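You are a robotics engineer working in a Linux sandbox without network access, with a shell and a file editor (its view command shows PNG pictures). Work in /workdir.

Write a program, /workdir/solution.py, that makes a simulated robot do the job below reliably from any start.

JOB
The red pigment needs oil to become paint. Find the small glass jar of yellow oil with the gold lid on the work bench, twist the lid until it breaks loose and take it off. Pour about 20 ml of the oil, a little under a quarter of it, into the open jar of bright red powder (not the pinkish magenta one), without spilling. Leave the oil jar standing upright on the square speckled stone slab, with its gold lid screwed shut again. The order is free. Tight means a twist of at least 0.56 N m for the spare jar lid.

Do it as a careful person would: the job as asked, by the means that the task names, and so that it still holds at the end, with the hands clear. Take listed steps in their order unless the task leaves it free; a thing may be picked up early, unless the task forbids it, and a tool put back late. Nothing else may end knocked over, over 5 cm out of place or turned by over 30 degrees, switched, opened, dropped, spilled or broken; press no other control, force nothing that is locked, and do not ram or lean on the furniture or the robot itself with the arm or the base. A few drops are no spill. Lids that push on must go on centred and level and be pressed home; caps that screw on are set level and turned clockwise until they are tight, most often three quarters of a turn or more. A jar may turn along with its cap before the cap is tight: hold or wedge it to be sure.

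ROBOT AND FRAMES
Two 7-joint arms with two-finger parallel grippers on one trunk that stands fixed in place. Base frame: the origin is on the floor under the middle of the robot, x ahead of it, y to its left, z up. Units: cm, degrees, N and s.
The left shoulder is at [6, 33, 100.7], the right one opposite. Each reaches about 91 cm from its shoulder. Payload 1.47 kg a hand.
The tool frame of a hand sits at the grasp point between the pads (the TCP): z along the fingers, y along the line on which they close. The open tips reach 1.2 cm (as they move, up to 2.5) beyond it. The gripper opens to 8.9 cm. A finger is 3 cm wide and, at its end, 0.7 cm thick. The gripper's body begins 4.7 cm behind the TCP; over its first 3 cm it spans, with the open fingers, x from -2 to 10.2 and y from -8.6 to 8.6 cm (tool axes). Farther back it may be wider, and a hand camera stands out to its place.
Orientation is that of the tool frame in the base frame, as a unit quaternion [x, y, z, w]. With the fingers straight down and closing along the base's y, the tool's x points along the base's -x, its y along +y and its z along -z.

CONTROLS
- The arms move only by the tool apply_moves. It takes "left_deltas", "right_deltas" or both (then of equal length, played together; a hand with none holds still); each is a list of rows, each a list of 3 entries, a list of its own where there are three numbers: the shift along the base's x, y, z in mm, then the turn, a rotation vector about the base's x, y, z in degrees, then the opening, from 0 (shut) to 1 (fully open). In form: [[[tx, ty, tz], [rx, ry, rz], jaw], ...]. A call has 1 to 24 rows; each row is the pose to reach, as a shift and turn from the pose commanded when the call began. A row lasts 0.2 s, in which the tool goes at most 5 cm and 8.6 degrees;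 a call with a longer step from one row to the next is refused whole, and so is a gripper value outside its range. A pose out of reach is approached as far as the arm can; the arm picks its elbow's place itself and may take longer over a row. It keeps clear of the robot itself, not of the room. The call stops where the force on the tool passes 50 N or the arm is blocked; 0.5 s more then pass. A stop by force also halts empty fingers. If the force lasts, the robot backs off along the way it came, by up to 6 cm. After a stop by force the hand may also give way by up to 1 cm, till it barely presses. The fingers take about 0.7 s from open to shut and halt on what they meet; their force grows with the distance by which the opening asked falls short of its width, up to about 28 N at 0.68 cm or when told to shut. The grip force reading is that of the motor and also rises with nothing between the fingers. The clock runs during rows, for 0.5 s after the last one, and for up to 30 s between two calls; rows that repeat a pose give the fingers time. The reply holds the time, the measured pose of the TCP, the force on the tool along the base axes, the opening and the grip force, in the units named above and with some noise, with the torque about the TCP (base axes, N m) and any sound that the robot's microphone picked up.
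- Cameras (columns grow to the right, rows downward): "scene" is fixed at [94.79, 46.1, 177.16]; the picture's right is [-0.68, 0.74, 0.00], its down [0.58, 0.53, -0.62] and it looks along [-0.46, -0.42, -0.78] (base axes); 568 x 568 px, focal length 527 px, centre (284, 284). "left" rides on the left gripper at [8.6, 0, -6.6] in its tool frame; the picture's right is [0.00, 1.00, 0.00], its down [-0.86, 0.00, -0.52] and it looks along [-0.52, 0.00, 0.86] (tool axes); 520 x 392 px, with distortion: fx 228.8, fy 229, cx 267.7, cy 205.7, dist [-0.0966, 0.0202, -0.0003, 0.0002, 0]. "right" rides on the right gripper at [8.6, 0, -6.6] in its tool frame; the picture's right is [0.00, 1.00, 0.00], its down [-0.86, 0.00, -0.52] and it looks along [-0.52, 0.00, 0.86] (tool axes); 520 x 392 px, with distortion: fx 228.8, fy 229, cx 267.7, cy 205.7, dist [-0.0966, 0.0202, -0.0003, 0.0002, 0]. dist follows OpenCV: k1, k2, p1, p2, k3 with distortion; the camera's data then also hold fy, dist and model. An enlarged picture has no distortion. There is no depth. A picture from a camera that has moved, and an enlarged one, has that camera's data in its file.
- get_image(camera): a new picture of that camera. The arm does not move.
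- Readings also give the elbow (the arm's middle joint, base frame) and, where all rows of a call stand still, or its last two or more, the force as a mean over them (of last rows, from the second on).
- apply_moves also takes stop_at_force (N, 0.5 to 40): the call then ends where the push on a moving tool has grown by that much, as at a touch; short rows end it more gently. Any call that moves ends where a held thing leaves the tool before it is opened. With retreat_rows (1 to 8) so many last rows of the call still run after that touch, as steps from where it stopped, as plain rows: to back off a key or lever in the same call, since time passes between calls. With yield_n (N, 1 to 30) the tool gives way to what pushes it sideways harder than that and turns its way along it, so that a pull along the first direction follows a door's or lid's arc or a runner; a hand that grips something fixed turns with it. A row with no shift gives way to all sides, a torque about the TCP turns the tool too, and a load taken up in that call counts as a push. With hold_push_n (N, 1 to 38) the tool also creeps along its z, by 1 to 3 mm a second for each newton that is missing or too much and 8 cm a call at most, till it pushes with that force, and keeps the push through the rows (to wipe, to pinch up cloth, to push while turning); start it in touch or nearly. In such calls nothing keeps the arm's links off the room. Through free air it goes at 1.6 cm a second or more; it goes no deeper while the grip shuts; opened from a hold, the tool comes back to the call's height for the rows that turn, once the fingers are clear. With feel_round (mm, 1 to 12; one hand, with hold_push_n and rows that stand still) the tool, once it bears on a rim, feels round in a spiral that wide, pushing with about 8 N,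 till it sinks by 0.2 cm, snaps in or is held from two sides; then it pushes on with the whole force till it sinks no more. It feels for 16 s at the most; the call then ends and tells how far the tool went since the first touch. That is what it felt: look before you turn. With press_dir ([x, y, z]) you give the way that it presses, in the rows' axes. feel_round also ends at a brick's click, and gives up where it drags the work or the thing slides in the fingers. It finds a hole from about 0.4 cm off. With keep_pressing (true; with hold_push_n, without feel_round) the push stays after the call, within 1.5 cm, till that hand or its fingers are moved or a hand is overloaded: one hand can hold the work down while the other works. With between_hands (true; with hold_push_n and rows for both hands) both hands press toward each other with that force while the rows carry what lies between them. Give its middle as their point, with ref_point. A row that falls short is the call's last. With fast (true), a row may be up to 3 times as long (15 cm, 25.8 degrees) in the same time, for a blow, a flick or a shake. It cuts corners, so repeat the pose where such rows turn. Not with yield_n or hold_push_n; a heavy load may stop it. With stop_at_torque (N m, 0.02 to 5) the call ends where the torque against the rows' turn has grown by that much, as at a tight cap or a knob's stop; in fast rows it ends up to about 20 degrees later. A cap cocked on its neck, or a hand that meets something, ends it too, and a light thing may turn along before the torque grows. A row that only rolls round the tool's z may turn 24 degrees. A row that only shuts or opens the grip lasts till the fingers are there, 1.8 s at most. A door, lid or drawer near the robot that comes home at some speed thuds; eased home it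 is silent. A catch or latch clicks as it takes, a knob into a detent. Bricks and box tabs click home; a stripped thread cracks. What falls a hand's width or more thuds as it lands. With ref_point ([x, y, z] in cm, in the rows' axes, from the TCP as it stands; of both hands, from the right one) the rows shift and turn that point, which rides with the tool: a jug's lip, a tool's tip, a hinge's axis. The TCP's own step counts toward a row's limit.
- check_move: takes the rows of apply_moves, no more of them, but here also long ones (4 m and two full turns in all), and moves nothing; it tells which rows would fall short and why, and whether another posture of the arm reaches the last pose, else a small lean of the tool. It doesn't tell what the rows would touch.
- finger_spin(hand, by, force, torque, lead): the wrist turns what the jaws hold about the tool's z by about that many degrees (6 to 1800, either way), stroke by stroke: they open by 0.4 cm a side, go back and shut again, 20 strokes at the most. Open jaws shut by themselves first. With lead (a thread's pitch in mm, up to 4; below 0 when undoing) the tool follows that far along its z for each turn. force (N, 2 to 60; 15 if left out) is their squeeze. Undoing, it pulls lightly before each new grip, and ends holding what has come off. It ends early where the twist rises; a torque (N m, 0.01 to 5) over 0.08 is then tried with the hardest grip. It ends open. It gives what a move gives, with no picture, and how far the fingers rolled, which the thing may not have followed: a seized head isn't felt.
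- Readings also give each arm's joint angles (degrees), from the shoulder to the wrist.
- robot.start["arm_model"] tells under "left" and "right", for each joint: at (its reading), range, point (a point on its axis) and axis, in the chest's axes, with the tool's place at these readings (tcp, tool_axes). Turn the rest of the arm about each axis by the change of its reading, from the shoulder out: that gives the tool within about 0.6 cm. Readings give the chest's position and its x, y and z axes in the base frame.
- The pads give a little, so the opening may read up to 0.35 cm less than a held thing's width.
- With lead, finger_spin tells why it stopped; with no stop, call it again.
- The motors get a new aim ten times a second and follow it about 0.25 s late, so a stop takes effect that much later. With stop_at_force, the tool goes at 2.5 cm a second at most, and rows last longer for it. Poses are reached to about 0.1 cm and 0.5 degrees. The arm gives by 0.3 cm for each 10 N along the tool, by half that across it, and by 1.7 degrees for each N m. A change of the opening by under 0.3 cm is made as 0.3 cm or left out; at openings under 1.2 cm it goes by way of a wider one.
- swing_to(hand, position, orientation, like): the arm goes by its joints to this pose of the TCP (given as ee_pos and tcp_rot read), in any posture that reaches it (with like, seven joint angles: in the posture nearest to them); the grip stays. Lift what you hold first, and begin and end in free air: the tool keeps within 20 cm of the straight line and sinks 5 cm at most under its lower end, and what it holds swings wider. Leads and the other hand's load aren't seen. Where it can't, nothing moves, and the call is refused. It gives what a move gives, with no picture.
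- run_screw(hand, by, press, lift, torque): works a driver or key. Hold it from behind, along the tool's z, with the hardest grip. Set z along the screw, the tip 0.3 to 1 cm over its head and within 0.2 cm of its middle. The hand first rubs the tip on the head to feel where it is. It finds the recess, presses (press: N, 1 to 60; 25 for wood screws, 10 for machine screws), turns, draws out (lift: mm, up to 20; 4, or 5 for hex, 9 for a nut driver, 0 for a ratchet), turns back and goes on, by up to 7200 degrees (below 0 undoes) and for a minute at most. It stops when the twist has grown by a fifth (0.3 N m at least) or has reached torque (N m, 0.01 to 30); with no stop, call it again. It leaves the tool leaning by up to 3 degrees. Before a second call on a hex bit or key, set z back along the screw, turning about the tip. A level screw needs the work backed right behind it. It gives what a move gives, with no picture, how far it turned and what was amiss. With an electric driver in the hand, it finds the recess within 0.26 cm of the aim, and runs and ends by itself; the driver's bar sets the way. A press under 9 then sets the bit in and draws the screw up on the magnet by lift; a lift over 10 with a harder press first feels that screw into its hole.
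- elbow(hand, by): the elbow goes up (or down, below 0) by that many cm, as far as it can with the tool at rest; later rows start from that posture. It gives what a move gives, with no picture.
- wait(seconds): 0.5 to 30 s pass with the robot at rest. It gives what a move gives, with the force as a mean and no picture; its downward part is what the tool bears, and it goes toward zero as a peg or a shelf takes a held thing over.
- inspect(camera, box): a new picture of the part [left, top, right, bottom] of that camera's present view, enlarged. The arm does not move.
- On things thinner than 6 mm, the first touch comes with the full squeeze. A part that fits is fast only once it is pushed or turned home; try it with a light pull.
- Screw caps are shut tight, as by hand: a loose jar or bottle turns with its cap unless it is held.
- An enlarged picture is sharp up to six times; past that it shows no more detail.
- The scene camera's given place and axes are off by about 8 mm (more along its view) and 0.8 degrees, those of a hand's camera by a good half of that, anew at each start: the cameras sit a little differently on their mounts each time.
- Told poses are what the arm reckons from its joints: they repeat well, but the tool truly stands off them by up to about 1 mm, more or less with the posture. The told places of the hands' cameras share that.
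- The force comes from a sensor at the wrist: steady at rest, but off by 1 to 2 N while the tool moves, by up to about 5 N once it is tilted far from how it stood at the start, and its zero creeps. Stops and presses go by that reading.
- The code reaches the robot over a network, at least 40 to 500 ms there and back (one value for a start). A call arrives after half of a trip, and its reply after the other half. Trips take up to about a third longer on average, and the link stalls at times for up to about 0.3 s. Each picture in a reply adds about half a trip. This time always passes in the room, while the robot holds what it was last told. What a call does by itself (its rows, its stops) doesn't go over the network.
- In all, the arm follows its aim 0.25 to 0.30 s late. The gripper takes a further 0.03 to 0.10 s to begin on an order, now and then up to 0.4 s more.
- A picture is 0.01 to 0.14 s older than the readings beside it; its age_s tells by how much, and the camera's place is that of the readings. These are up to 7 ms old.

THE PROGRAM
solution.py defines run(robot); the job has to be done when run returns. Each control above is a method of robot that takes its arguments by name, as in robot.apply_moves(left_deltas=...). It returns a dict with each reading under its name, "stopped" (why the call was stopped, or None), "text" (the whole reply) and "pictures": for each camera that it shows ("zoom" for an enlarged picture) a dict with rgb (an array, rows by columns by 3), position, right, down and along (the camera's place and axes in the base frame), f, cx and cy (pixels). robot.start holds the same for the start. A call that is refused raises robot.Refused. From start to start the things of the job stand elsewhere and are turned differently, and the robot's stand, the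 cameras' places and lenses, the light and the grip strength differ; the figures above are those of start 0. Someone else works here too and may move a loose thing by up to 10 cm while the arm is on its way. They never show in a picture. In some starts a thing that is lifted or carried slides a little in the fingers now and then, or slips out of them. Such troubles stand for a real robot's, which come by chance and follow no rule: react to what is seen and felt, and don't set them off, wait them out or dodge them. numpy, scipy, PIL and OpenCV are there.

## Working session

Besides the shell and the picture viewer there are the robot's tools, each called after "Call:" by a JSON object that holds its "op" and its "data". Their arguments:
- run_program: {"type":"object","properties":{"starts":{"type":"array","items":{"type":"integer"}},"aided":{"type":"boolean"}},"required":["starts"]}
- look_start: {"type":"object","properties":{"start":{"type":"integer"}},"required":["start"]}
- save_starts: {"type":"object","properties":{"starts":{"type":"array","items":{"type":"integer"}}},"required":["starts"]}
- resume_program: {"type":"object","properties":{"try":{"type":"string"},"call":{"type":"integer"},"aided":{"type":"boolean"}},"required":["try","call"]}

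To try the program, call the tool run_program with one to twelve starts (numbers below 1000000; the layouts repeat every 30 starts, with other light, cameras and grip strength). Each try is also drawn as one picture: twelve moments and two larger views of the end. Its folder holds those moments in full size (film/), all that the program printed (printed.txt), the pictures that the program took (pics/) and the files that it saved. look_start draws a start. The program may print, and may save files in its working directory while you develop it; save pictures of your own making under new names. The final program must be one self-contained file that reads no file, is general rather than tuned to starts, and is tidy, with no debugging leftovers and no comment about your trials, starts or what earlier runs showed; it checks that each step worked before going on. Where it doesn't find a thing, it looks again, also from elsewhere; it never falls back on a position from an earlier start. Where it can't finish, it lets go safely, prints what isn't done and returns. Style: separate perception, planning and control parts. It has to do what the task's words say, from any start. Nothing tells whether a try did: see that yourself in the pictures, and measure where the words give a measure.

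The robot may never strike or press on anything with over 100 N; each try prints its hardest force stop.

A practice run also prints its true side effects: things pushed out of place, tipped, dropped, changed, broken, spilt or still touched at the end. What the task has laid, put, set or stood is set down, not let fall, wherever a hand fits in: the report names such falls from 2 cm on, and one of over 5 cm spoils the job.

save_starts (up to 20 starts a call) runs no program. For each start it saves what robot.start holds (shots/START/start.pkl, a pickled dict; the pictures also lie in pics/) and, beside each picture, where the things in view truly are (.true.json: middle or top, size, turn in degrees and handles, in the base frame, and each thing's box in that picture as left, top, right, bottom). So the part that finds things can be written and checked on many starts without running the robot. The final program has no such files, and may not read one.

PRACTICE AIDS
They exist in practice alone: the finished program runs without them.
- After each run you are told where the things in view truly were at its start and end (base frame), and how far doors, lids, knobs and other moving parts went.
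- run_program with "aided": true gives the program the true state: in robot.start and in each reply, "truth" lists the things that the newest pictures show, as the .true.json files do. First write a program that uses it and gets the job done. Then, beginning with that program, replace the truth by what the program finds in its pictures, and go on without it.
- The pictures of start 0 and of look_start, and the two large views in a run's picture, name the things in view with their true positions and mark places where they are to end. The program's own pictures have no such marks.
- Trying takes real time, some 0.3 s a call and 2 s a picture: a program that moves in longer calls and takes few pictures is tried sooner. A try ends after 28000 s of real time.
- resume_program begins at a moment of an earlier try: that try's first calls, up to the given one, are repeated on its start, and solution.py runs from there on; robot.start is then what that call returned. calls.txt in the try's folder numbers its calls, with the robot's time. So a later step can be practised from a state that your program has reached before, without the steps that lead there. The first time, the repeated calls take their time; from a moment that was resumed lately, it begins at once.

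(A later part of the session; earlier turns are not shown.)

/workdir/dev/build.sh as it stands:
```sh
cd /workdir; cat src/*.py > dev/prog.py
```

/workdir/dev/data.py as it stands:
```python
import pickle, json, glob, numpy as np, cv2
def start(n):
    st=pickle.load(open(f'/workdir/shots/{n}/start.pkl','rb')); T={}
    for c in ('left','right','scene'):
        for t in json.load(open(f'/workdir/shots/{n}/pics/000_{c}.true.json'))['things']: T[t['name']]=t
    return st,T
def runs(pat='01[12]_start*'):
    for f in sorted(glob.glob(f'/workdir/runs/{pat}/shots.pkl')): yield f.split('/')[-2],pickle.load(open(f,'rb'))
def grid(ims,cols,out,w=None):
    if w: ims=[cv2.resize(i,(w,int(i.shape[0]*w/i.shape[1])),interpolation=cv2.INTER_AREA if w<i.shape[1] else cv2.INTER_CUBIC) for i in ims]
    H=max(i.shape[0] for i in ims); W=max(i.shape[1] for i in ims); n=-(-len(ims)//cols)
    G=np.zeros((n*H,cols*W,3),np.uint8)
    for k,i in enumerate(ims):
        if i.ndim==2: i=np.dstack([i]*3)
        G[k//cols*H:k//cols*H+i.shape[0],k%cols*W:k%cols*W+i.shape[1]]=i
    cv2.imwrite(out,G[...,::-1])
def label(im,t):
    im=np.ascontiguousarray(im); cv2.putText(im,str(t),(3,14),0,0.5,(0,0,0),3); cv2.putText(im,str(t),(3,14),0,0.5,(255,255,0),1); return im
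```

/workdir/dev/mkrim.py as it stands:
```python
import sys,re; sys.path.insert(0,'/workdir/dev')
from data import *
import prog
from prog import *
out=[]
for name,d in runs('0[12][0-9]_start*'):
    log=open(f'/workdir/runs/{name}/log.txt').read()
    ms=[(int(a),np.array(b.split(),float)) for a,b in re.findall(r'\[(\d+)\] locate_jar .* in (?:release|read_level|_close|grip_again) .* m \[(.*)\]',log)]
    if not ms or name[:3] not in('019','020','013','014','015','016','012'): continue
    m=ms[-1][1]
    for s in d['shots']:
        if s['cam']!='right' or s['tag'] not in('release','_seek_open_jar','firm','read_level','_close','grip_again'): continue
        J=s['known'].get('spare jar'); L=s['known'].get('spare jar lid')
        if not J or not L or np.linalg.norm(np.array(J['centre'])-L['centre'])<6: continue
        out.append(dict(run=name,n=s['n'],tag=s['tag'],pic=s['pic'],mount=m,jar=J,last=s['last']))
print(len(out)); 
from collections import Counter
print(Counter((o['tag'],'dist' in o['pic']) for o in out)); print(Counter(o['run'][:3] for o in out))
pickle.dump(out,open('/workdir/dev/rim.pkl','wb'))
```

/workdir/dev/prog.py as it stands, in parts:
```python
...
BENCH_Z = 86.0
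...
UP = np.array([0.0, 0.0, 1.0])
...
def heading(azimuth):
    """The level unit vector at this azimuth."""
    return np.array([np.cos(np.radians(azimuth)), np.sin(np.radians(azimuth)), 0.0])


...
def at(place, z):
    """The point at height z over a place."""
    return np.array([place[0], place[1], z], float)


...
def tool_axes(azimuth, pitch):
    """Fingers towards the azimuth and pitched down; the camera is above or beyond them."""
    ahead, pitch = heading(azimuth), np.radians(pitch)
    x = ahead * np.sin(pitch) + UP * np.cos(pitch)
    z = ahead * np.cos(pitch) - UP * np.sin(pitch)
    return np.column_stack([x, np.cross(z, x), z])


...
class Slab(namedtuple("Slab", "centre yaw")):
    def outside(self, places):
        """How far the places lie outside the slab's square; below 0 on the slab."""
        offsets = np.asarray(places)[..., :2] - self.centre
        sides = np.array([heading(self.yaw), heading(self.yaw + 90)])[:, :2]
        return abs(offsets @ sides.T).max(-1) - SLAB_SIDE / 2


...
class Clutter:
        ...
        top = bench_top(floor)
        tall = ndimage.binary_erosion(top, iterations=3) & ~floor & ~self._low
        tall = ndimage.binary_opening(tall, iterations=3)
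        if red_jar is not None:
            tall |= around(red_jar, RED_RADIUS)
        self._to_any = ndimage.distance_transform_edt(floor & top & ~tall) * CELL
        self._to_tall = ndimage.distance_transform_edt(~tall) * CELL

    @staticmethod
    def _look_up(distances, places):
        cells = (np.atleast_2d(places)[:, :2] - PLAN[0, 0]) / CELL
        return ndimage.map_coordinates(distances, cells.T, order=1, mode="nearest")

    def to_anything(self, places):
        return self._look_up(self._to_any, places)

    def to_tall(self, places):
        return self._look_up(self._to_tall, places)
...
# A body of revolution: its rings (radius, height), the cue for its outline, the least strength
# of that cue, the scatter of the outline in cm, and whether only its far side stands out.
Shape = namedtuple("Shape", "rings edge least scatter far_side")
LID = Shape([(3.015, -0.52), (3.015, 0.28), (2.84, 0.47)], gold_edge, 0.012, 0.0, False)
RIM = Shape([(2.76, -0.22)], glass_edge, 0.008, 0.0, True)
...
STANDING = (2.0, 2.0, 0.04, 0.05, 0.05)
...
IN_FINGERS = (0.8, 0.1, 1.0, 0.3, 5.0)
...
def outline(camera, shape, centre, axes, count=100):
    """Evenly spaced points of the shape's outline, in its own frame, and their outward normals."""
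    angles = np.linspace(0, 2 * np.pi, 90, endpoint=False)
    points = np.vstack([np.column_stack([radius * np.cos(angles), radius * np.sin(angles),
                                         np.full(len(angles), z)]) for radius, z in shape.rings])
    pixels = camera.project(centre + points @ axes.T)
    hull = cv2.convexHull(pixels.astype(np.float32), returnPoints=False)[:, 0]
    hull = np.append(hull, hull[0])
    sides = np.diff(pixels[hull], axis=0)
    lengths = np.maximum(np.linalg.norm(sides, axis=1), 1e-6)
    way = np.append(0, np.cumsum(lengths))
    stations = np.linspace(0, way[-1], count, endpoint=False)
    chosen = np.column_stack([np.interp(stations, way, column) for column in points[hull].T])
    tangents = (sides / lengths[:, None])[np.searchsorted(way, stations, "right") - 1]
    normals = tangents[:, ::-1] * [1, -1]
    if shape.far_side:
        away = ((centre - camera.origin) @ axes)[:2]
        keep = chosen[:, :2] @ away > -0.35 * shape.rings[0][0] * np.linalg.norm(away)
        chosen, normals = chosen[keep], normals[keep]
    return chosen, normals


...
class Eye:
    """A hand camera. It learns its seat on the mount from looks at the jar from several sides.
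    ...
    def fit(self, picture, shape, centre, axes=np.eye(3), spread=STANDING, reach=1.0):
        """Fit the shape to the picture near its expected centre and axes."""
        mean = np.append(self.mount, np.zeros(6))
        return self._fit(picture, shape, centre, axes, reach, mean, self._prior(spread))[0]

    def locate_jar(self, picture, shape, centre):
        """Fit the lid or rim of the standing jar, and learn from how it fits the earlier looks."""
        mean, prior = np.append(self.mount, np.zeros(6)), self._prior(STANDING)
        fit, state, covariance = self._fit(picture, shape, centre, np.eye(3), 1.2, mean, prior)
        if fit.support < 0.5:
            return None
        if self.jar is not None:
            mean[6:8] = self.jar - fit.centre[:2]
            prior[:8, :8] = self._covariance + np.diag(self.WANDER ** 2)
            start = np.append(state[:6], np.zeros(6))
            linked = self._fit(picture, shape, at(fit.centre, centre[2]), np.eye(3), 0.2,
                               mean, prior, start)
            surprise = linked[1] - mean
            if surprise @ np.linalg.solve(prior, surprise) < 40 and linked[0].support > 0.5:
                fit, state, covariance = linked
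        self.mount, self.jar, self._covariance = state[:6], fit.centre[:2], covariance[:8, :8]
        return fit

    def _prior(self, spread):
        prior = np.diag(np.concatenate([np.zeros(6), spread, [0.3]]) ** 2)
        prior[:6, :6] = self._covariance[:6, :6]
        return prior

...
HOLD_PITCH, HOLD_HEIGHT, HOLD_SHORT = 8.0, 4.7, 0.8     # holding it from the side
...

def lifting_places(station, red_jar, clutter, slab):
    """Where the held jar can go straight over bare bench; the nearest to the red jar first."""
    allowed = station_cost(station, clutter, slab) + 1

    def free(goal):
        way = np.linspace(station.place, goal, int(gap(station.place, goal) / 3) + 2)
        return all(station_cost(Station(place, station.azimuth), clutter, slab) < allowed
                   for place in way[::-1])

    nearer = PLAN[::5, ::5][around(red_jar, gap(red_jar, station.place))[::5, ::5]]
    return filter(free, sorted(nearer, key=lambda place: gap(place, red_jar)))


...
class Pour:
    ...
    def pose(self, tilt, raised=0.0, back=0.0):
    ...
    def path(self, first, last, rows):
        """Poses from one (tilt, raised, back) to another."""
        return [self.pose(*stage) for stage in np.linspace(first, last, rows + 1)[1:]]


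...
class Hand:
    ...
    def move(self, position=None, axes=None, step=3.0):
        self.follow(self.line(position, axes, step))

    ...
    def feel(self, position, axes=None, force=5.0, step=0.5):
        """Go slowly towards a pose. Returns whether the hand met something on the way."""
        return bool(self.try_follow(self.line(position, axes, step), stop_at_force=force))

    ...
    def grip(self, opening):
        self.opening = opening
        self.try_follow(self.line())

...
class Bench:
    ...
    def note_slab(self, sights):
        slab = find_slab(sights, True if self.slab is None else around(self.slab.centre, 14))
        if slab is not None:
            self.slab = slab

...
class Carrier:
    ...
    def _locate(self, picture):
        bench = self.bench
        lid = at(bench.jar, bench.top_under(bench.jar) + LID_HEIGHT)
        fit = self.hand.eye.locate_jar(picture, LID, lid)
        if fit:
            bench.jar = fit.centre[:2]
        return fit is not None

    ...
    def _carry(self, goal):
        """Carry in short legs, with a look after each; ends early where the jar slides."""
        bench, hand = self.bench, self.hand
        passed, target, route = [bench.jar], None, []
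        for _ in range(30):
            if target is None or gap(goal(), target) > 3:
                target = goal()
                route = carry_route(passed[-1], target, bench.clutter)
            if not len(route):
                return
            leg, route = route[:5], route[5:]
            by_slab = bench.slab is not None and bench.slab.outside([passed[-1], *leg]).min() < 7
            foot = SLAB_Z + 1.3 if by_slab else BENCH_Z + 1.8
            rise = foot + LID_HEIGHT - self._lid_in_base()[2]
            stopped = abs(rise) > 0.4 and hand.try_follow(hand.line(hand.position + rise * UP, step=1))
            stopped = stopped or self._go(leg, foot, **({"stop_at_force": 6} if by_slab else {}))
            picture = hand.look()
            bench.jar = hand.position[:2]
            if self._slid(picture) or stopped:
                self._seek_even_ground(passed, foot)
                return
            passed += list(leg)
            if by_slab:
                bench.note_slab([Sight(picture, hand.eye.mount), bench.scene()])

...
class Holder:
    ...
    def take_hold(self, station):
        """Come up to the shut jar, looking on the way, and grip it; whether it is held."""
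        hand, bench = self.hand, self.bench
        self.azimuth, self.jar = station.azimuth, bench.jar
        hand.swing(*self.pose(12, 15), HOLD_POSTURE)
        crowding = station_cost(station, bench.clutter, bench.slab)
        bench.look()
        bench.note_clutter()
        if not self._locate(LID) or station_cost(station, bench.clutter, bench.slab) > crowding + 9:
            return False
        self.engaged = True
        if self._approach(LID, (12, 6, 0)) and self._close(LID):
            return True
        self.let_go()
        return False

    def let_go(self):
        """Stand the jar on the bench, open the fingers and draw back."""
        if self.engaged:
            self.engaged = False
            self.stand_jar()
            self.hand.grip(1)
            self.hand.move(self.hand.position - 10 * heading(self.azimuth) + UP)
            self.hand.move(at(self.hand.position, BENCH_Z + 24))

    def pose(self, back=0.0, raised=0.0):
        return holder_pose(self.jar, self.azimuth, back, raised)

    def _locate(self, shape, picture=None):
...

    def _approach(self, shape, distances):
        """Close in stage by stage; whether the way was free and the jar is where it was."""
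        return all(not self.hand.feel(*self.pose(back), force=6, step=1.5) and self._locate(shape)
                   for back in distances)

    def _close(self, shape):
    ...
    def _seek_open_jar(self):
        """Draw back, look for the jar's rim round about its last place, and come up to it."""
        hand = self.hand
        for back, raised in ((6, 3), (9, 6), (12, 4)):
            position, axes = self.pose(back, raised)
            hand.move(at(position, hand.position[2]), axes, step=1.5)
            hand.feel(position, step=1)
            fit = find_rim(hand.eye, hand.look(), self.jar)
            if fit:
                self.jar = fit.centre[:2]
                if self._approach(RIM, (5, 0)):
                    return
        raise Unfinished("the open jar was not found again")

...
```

```bash
cd /workdir && sed -i "s/    log=open/    if name[:3]=='011' or not glob.glob(f'\/workdir\/runs\/{name}\/log.txt'): continue\n    log=open/" dev/mkrim.py && python dev/mkrim.py; ls -la dev/rim.pkl; ls runs | cut -c1-3 | uniq -c
```

```text
570
Counter({('firm', True): 139, ('_close', True): 90, ('_close', False): 90, ('read_level', True): 88, ('read_level', False): 88, ('release', True): 65, ('_seek_open_jar', True): 10})
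Counter({'020': 327, '019': 179, '016': 40, '014': 16, '015': 8})
-rw-r--r-- 1 agent agent 349392184 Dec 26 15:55 dev/rim.pkl
      1 003
      1 004
      1 005
      1 006
      1 007
      1 008
      1 009
      1 010
      2 011
     10 012
      1 013
      1 014
      2 015
     12 016
      1 017
      1 018
      6 019
     12 020
```

```bash
cd /workdir && cat > dev/t_rim.py <<'E'
import sys,re; sys.path.insert(0,'/workdir/dev')
from data import *
import prog
from prog import *
from collections import defaultdict
np.set_printoptions(precision=2,suppress=True,linewidth=200)
D=pickle.load(open('/workdir/dev/rim.pkl','rb'))
rng=np.random.default_rng(0)
res=defaultdict(list)
for o in D:
    if o['tag'] in('_close','read_level') and 'dist' in o['pic'] and o['tag']=='_close': continue
    e=Eye(); e.mount=o['mount']; e._covariance=np.diag(np.array([.08,.08,.1,.15,.15,.15,1,1])**2)
    R=Rotation.from_quat(o['last']['right_tcp_rot']).as_matrix()
    held=o['tag']=='firm'
    frame=R@tool_axes(0,HOLD_PITCH).T if held else np.eye(3)
    if not held and o['jar']['tilt']>2: continue
    true=np.array(o['jar']['centre'])+frame[:,2]*4.3
    for k in range(3):
        d=rng.normal(0,1,3)*([.3,.03,.3] if held else [.25,.25,0])*(k>0)
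        f=e.fit(o['pic'],RIM,true+frame@d,frame,IN_FINGERS if held else STANDING,reach=1.2)
        res[o['tag'],'dist' in o['pic']].append((f.support,np.linalg.norm(f.centre-true),o['run'],o['n']))
for k,v in res.items():
    s=np.array([x[0] for x in v]); e=np.array([x[1] for x in v])
    print(k,len(v),'sup pct',np.percentile(s,[0,2,10,50]),'err pct',np.percentile(e,[50,90,98,100]),'low',(s<.5).sum(),'bad',(e>.5).sum(),'bad&sup',((e>.5)&(s>.5)).sum())
    print('   ',sorted({(x[2][-7:],x[3]) for x in v if x[0]<.5 or x[1]>.5})[:14])
E
sh dev/build.sh; time python dev/t_rim.py
```

```text
('read_level', True) 264 sup pct [0.84 0.88 0.92 0.96] err pct [0.09 0.31 0.48 0.52] low 0 bad 3 bad&sup 3
    [('start29', 132)]
('read_level', False) 264 sup pct [0.82 0.85 0.87 0.93] err pct [0.1  0.34 0.52 0.54] low 0 bad 6 bad&sup 6
    [('start29', 130), ('start29', 133)]
('_close', False) 270 sup pct [0.21 0.38 0.77 0.89] err pct [0.09 0.24 1.04 1.82] low 7 bad 11 bad&sup 4
    [('_start0', 95), ('_start2', 92), ('start14', 142), ('start14', 175), ('start16', 92), ('start18', 65), ('start18', 120), ('start29', 89), ('start29', 140)]
('release', True) 195 sup pct [0.27 0.69 0.77 0.88] err pct [0.1  0.25 0.48 1.55] low 3 bad 3 bad&sup 0
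    [('start23', 134)]
('firm', True) 417 sup pct [0.46 0.62 0.7  0.85] err pct [0.14 0.43 2.19 2.86] low 1 bad 28 bad&sup 28
    [('start15', 113), ('start16', 152), ('start18', 99), ('start18', 160), ('start19', 145), ('start20', 148), ('start20', 154), ('start20', 156), ('start23', 100), ('start23', 131), ('start29', 91), ('start29', 98), ('start29', 106), ('start29', 120)]
('_seek_open_jar', True) 30 sup pct [0.23 0.25 0.28 0.46] err pct [2.97 3.14 3.17 3.18] low 18 bad 30 bad&sup 12
    [('start23', 137), ('start23', 139), ('start23', 142), ('start23', 144), ('start23', 147), ('start23', 151), ('start23', 153), ('start23', 156), ('start23', 158), ('start23', 161)]
real	0m55.901s
user	1m4.028s
sys	0m7.214s
```

```bash
cd /workdir && cat > dev/t_rim2.py <<'E'
import sys,re; sys.path.insert(0,'/workdir/dev')
from data import *
import prog
from prog import *
from collections import defaultdict
np.set_printoptions(precision=2,suppress=True,linewidth=200)
D=pickle.load(open('/workdir/dev/rim.pkl','rb'))
for o in D:
    if (o['run'][-7:],o['n']) not in [('start23',134),('start23',137),('start23',139),('start23',147),('start23',131),('start29',91),('start18',99),('start20',148),('start15',113),('start29',89),('start18',65),('_start0',95)]: continue
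    e=Eye(); e.mount=o['mount']; e._covariance=np.diag(np.array([.08,.08,.1,.15,.15,.15,1,1])**2)
    R=Rotation.from_quat(o['last']['right_tcp_rot']).as_matrix()
    held=o['tag']=='firm'
    frame=R@tool_axes(0,HOLD_PITCH).T if held else np.eye(3)
    true=np.array(o['jar']['centre'])+frame[:,2]*4.3
    print(o['run'],o['n'],o['tag'],'dist' in o['pic'],o['mount'])
    away=true-o['pic']['position']; away-=frame[:,2]*(away@frame[:,2]); away/=np.linalg.norm(away)
    for sh in (-.8,-.4,0,.4,.8,1.5):
        t=''
        for reach in (.15,.3,.6,1.2):
            f=e.fit(o['pic'],RIM,true+away*sh,frame,IN_FINGERS if held else STANDING,reach=reach)
            t+=f'   {f.support:.2f}/{np.linalg.norm(f.centre-true):.2f}'
        print('   ',sh,t)
E
python dev/t_rim2.py
```

```text
016_start0 95 _close False [ 0.01 -0.14  0.42 -0.74  0.08  0.21]
    -0.8    0.19/0.92   0.81/0.05   0.81/0.04   0.81/0.05
    -0.4    0.88/0.05   0.85/0.05   0.83/0.05   0.85/0.05
    0    0.87/0.05   0.87/0.05   0.87/0.05   0.87/0.05
    0.4    0.79/0.05   0.85/0.05   0.85/0.05   0.83/0.05
    0.8    0.15/0.59   0.89/0.04   0.79/0.05   0.81/0.05
    1.5    0.00/1.50   0.08/0.58   0.28/0.44   0.52/0.28
020_start15 113 firm True [-0.09 -0.16  0.69  0.43 -0.18  0.14]
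    -0.8    0.43/0.46   0.42/0.17   0.56/0.10   0.52/0.11
    -0.4    0.46/0.15   0.56/0.09   0.50/0.08   0.45/0.13
    0    0.56/0.07   0.56/0.07   0.58/0.07   0.50/0.08
    0.4    0.53/0.12   0.52/0.14   0.46/0.15   0.57/1.54
    0.8    0.25/1.21   0.53/1.53   0.56/0.07   0.56/0.06
    1.5    0.33/1.50   0.34/1.60   0.47/1.38   0.55/1.34
020_start18 65 _close False [-0.3   0.11  0.58 -1.02  0.6  -0.43]
    -0.8    0.89/0.36   0.89/0.36   0.89/0.36   0.89/0.36
    -0.4    0.89/0.36   0.89/0.36   0.89/0.36   0.87/0.36
    0    0.89/0.36   0.89/0.36   0.89/0.36   0.29/1.39
    0.4    0.38/0.09   0.87/0.34   0.89/0.35   0.87/0.35
    0.8    0.06/0.49   0.42/0.09   0.42/0.05   0.83/0.36
    1.5    0.00/1.50   0.00/1.50   0.87/0.35   0.89/0.35
020_start18 99 firm True [-0.3   0.11  0.58 -1.02  0.6  -0.43]
    -0.8    0.83/0.42   0.87/0.42   0.85/0.42   0.85/0.42
    -0.4    0.83/0.41   0.83/0.42   0.83/0.42   0.83/0.42
    0    0.87/0.41   0.85/0.42   0.87/0.40   0.87/0.40
    0.4    0.83/0.36   0.87/0.39   0.85/0.42   0.85/0.41
    0.8    0.83/0.20   0.69/0.57   0.54/0.39   0.87/0.39
    1.5    0.00/1.50   0.00/1.50   0.58/1.31   0.64/1.38
020_start20 148 firm True [ 0.56  0.21 -0.47 -0.43  0.43 -0.58]
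    -0.8    0.80/0.26   0.85/0.29   0.80/0.26   0.81/0.28
    -0.4    0.81/0.27   0.81/0.25   0.83/0.27   0.81/0.25
    0    0.81/0.25   0.81/0.25   0.81/0.24   0.81/0.25
    0.4    0.81/0.14   0.79/0.18   0.81/0.22   0.85/0.25
    0.8    0.67/0.30   0.85/0.10   0.79/0.17   0.81/0.15
    1.5    0.70/1.66   0.63/1.06   0.65/1.45   0.83/0.12
020_start23 131 firm True [-0.01  0.63 -0.36 -0.02  0.31 -0.32]
    -0.8    0.52/1.03   0.57/1.04   0.85/0.07   0.81/0.07
    -0.4    0.85/0.07   0.85/0.07   0.83/0.07   0.82/2.23
    0    0.85/0.07   0.85/0.07   0.85/0.07   0.91/2.81
    0.4    0.85/0.07   0.85/0.06   0.83/0.07   0.85/0.06
    0.8    0.83/0.07   0.85/0.08   0.83/0.08   0.87/2.77
    1.5    0.09/1.62   0.68/1.97   0.72/0.17   0.65/0.38
020_start23 134 release True [-0.01  0.63 -0.36 -0.02  0.31 -0.32]
    -0.8    0.81/0.09   0.37/1.26   0.77/0.09   0.36/1.86
    -0.4    0.79/0.10   0.81/0.10   0.79/0.09   0.85/0.10
    0    0.77/0.10   0.77/0.10   0.79/0.10   0.37/1.53
    0.4    0.77/0.10   0.81/0.10   0.81/0.10   0.42/1.86
    0.8    0.79/0.10   0.77/0.10   0.77/0.10   0.29/2.02
    1.5    0.79/0.12   0.79/0.10   0.81/0.12   0.38/1.22
020_start23 137 _seek_open_jar True [-0.01  0.63 -0.36 -0.02  0.31 -0.32]
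    -0.8    0.71/0.12   0.75/0.16   0.36/2.50   0.44/2.20
    -0.4    0.75/0.17   0.71/0.17   0.71/0.16   0.49/2.09
    0    0.69/0.15   0.69/0.15   0.67/0.15   0.53/2.06
    0.4    0.65/0.17   0.65/0.17   0.71/0.15   0.51/2.05
    0.8    0.71/0.16   0.67/0.15   0.71/0.16   0.44/2.15
    1.5    0.69/0.17   0.71/0.23   0.65/0.16   0.47/2.26
020_start23 139 _seek_open_jar True [-0.01  0.63 -0.36 -0.02  0.31 -0.32]
    -0.8    0.67/0.11   0.67/0.10   0.65/0.11   0.28/3.08
    -0.4    0.69/0.11   0.69/0.11   0.69/0.11   0.34/3.17
    0    0.67/0.11   0.67/0.10   0.67/0.11   0.38/3.18
    0.4    0.67/0.10   0.65/0.11   0.69/0.11   0.23/3.13
    0.8    0.67/0.10   0.69/0.11   0.69/0.11   0.28/3.17
    1.5    0.65/0.13   0.69/0.11   0.67/0.11   0.69/0.11
020_start23 147 _seek_open_jar True [-0.01  0.63 -0.36 -0.02  0.31 -0.32]
    -0.8    0.31/0.48   0.33/0.48   0.64/2.97   0.58/2.96
    -0.4    0.38/0.51   0.35/0.51   0.35/0.51   0.53/2.94
    0    0.38/0.51   0.38/0.51   0.38/0.47   0.60/2.97
    0.4    0.33/0.47   0.44/0.43   0.31/0.48   0.56/2.97
    0.8    0.43/0.27   0.21/1.12   0.36/0.45   0.62/2.94
    1.5    0.29/1.26   0.25/1.32   0.33/0.42   0.56/3.04
020_start29 89 _close False [ 0.44  0.07  0.    0.11 -0.35 -0.03]
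    -0.8    0.77/0.50   0.77/0.50   0.79/0.50   0.77/0.49
    -0.4    0.77/0.49   0.77/0.50   0.77/0.50   0.77/0.50
    0    0.81/0.50   0.83/0.50   0.81/0.50   0.77/0.50
    0.4    0.70/0.19   0.43/0.11   0.81/0.50   0.75/0.50
    0.8    0.09/0.56   0.38/0.15   0.62/0.16   0.75/0.50
    1.5    0.00/1.50   0.00/1.50   0.68/0.15   0.74/0.49
020_start29 91 firm True [ 0.44  0.07  0.    0.11 -0.35 -0.03]
    -0.8    0.81/0.57   0.79/0.55   0.77/0.53   0.79/0.53
    -0.4    0.83/0.55   0.85/0.54   0.79/0.53   0.79/0.53
    0    0.79/0.51   0.79/0.54   0.77/0.50   0.79/0.53
    0.4    0.81/0.52   0.81/0.53   0.83/0.51   0.81/0.50
    0.8    0.72/0.11   0.83/0.38   0.85/0.39   0.79/0.49
    1.5    0.00/1.50   0.81/1.36   0.70/1.71   0.68/1.97
```

```bash
cd /workdir && cat > /tmp/e.py <<'E'
import sys; sys.path.insert(0,'/workdir/dev'); from ed import *
sub(C,'''# of that cue, the scatter of the outline in cm, and whether only its far side stands out.
Shape = namedtuple("Shape", "rings edge least scatter far_side")''','''# of that cue, the scatter of the outline in cm, and whether it is of clear glass.
Shape = namedtuple("Shape", "rings edge least scatter glass")''')
sub(C,'''    if shape.far_side:
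''','''    if shape.glass:         # only the far side of a glass rim stands out
''')
sub(C,'''        return self._fit(picture, shape, centre, axes, reach, mean, self._prior(spread))[0]
''','''        return self._search(picture, shape, centre, axes, reach, mean, self._prior(spread))[0]
''')
sub(C,'''        fit, state, covariance = self._fit(picture, shape, centre, np.eye(3), 1.2, mean, prior)
''','''        fit, state, covariance = self._search(picture, shape, centre, np.eye(3), 1.2, mean, prior)
''')
sub(C,'''    @staticmethod
    def _fit(''','''    def _search(self, picture, shape, centre, axes, reach, mean, prior):
        """Glass shows more rings than its rim, so there a fit near the expected place wins."""
        wide = self._fit(picture, shape, centre, axes, reach, mean, prior)
        if not shape.glass:
            return wide
        narrow = self._fit(picture, shape, centre, axes, 0.4 * reach, mean, prior)
        return narrow if narrow[0].support > wide[0].support - 0.15 else wide

    @staticmethod
    def _fit(''')
sub(F,'''        if self._approach(LID, (12, 6, 0)) and self._close(LID):''','''        if self._approach(LID, (12, 6, 0), 0) and self._close(LID):''')
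sub(F,'''            self.hand.grip(1)
            self.hand.move(self.hand.position - 10 * heading(self.azimuth) + UP)
            self.hand.move(at(self.hand.position, BENCH_Z + 24))
''','''            self.hand.grip(1)
            self.hand.move(at(self.pose(10)[0], self.hand.position[2] + 1))
            self.hand.move(at(self.hand.position, BENCH_Z + 24))
''')
sub(F,'''    def _approach(self, shape, distances):
        """Close in stage by stage; whether the way was free and the jar is where it was."""
        return all(not self.hand.feel(*self.pose(back), force=6, step=1.5) and self._locate(shape)
                   for back in distances)
''','''    def _approach(self, shape, distances, raised):
        """Close in stage by stage; whether the way was free and the jar is where it was."""
        return all(not self.hand.feel(*self.pose(back, raised), force=6, step=1.5)
                   and self._locate(shape) for back in distances)
''')
sub(F,'''        for back, raised in ((6, 3), (9, 6), (12, 4)):
            position, axes = self.pose(back, raised)
            hand.move(at(position, hand.position[2]), axes, step=1.5)
''','''        for back, raised in ((6, 4), (7, 8), (9, 11)):
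            position, axes = self.pose(back, raised)
            hand.feel(at(position, hand.position[2]), axes, step=1.5)
''')
sub(F,'''self._approach(RIM, (5, 0))''','''self._approach(RIM, (5, 0), 3)''')
sub(F,'''            leg, route = route[:5], route[5:]
            by_slab = bench.slab is not None and bench.slab.outside([passed[-1], *leg]).min() < 7
            foot''','''            leg, by_slab = next_leg(passed[-1], route, bench.slab)
            route = route[len(leg):]
            foot''')
sub(P,'''def lifting_places(''','''def next_leg(start, route, slab):
    """The next few places of a route, and whether they lie so near the slab as to need height."""
    leg = route[:5]
    near = np.zeros(len(leg) + 1, bool) if slab is None else slab.outside([start, *leg]) < 5.5
    if near[:2].any() or not near.any():
        return leg, near.any()
    return leg[:np.argmax(near) - 1], False


def lifting_places(''')
E
python /tmp/e.py; sh dev/build.sh; time python dev/t_rim.py
```

```text
('read_level', True) 264 sup pct [0.84 0.89 0.91 0.96] err pct [0.09 0.31 0.47 0.51] low 0 bad 3 bad&sup 3
    [('start29', 132)]
('read_level', False) 264 sup pct [0.8  0.84 0.87 0.92] err pct [0.1  0.34 0.51 0.54] low 0 bad 6 bad&sup 6
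    [('start29', 130), ('start29', 133)]
('_close', False) 270 sup pct [0.69 0.71 0.79 0.89] err pct [0.08 0.22 0.44 0.51] low 0 bad 4 bad&sup 4
    [('start29', 89), ('start29', 140)]
('release', True) 195 sup pct [0.69 0.74 0.77 0.88] err pct [0.1  0.25 0.45 0.49] low 0 bad 0 bad&sup 0
    []
('firm', True) 417 sup pct [0.54 0.62 0.71 0.85] err pct [0.13 0.41 0.55 0.88] low 0 bad 17 bad&sup 17
    [('start21', 114), ('start29', 91), ('start29', 98), ('start29', 106), ('start29', 120), ('start29', 122), ('start29', 124)]
('_seek_open_jar', True) 30 sup pct [0.42 0.42 0.58 0.65] err pct [0.13 0.68 2.98 2.99] low 3 bad 3 bad&sup 3
    [('start23', 147), ('start23', 161)]
real	1m47.765s
user	1m58.208s
sys	0m12.718s
```

```bash
cd /workdir && grep -h "look red" runs/020_*/log.txt runs/019_*/log.txt | awk '{print $4, $6}' | python -c "
import sys,numpy as np
a=[l.split() for l in sys.stdin]; print(len(a))
for k in (0,1):
    v=np.array([float(x[k]) for x in a if x[k] not in('None','nan')]); print(len(v),np.percentile(v,[50,90,98,100]))
"; grep -h "SLIDE" runs/020_*/log.txt | cut -c1-150 | head -50
```

```text
109
109 [1.1   3.5   4.368 5.9  ]
109 [0.7  1.56 2.4  2.5 ]
  SLIDE 105 135.8 right spare jar [-0.39 -0.06 -0.17] tilt 3 w 6.53 z [104.5, 113.6]
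  SLIDE 169 226.6 left spare jar lid [-0.33  0.01 -0.12] tilt 0 w 6.08 z [93.8, 94.8]
  SLIDE 195 259.2 left spare jar [-0.23 -0.01  0.61] tilt 0 w 6.53 z [88.5, 97.2]
  SLIDE 96 128.0 right spare jar [-1.32 -0.03  0.45] tilt 0 w 6.51 z [86.0, 94.6]
  SLIDE 128 165.3 right spare jar [-0.4   0.14 -0.06] tilt 62 w 6.51 z [97.1, 107.3]
  SLIDE 135 181.7 right spare jar [-0.24  0.06 -0.08] tilt 45 w 6.51 z [103.4, 114.6]
  SLIDE 181 238.8 left spare jar lid [ 0.08 -0.   -0.28] tilt 0 w 6.05 z [97.3, 98.3]
  SLIDE 222 299.7 left spare jar [-0.09 -0.01  0.35] tilt 0 w 6.51 z [88.9, 97.5]
  SLIDE 98 142.7 right spare jar [-0.28  0.01 -0.03] tilt 0 w 6.64 z [87.0, 95.7]
  SLIDE 129 199.9 right spare jar [-0.21  0.01 -0.17] tilt 2 w 6.52 z [86.7, 95.6]
  SLIDE 204 297.9 left spare jar [-0.9   0.02  1.48] tilt 3 w 6.52 z [85.9, 95.0]
  SLIDE 18 20.2 right spare jar [-0.47  0.11  1.86] tilt 0 w 6.77 z [86.0, 94.6]
  SLIDE 97 125.8 right spare jar [-0.29 -0.03  0.07] tilt 1 w 6.51 z [103.0, 111.8]
  SLIDE 101 130.5 right spare jar [-0.38  0.06  0.  ] tilt 45 w 6.51 z [105.0, 116.5]
```

```bash
cd /workdir && cat > /tmp/e.py <<'E'
import sys; sys.path.insert(0,'/workdir/dev'); from ed import *
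sub(P,"slab.outside([start, *leg]) < 5.5","slab.outside([start, *leg]) < 6.5")
sub(F,'''            if by_slab:
                bench.note_slab(''','''            if bench.slab is not None and bench.slab.outside(passed[-1]) < 18:
                bench.note_slab(''')
E
python /tmp/e.py; sh dev/build.sh; cat solution.py; python - <<'E'
import sys; sys.path.insert(0,'/workdir/dev')
from prog import *
s=Slab(np.array([50.,40.]),0)
r=carry=np.linspace([50,0],[50,40],21)[1:]; p=np.array([50,0])
while len(r):
    l,b=next_leg(p,r,s); print(l[:,1],b); r=r[len(l):]; p=l[-1]
E
```

```text
import sys; sys.path.insert(0,'/workdir/dev')
import spy
def run(robot): spy.main(robot)
[ 2.  4.  6.  8. 10.] False
[12. 14. 16. 18. 20.] False
[22.] False
[24. 26. 28. 30. 32.] True
[34. 36. 38. 40.] True
```

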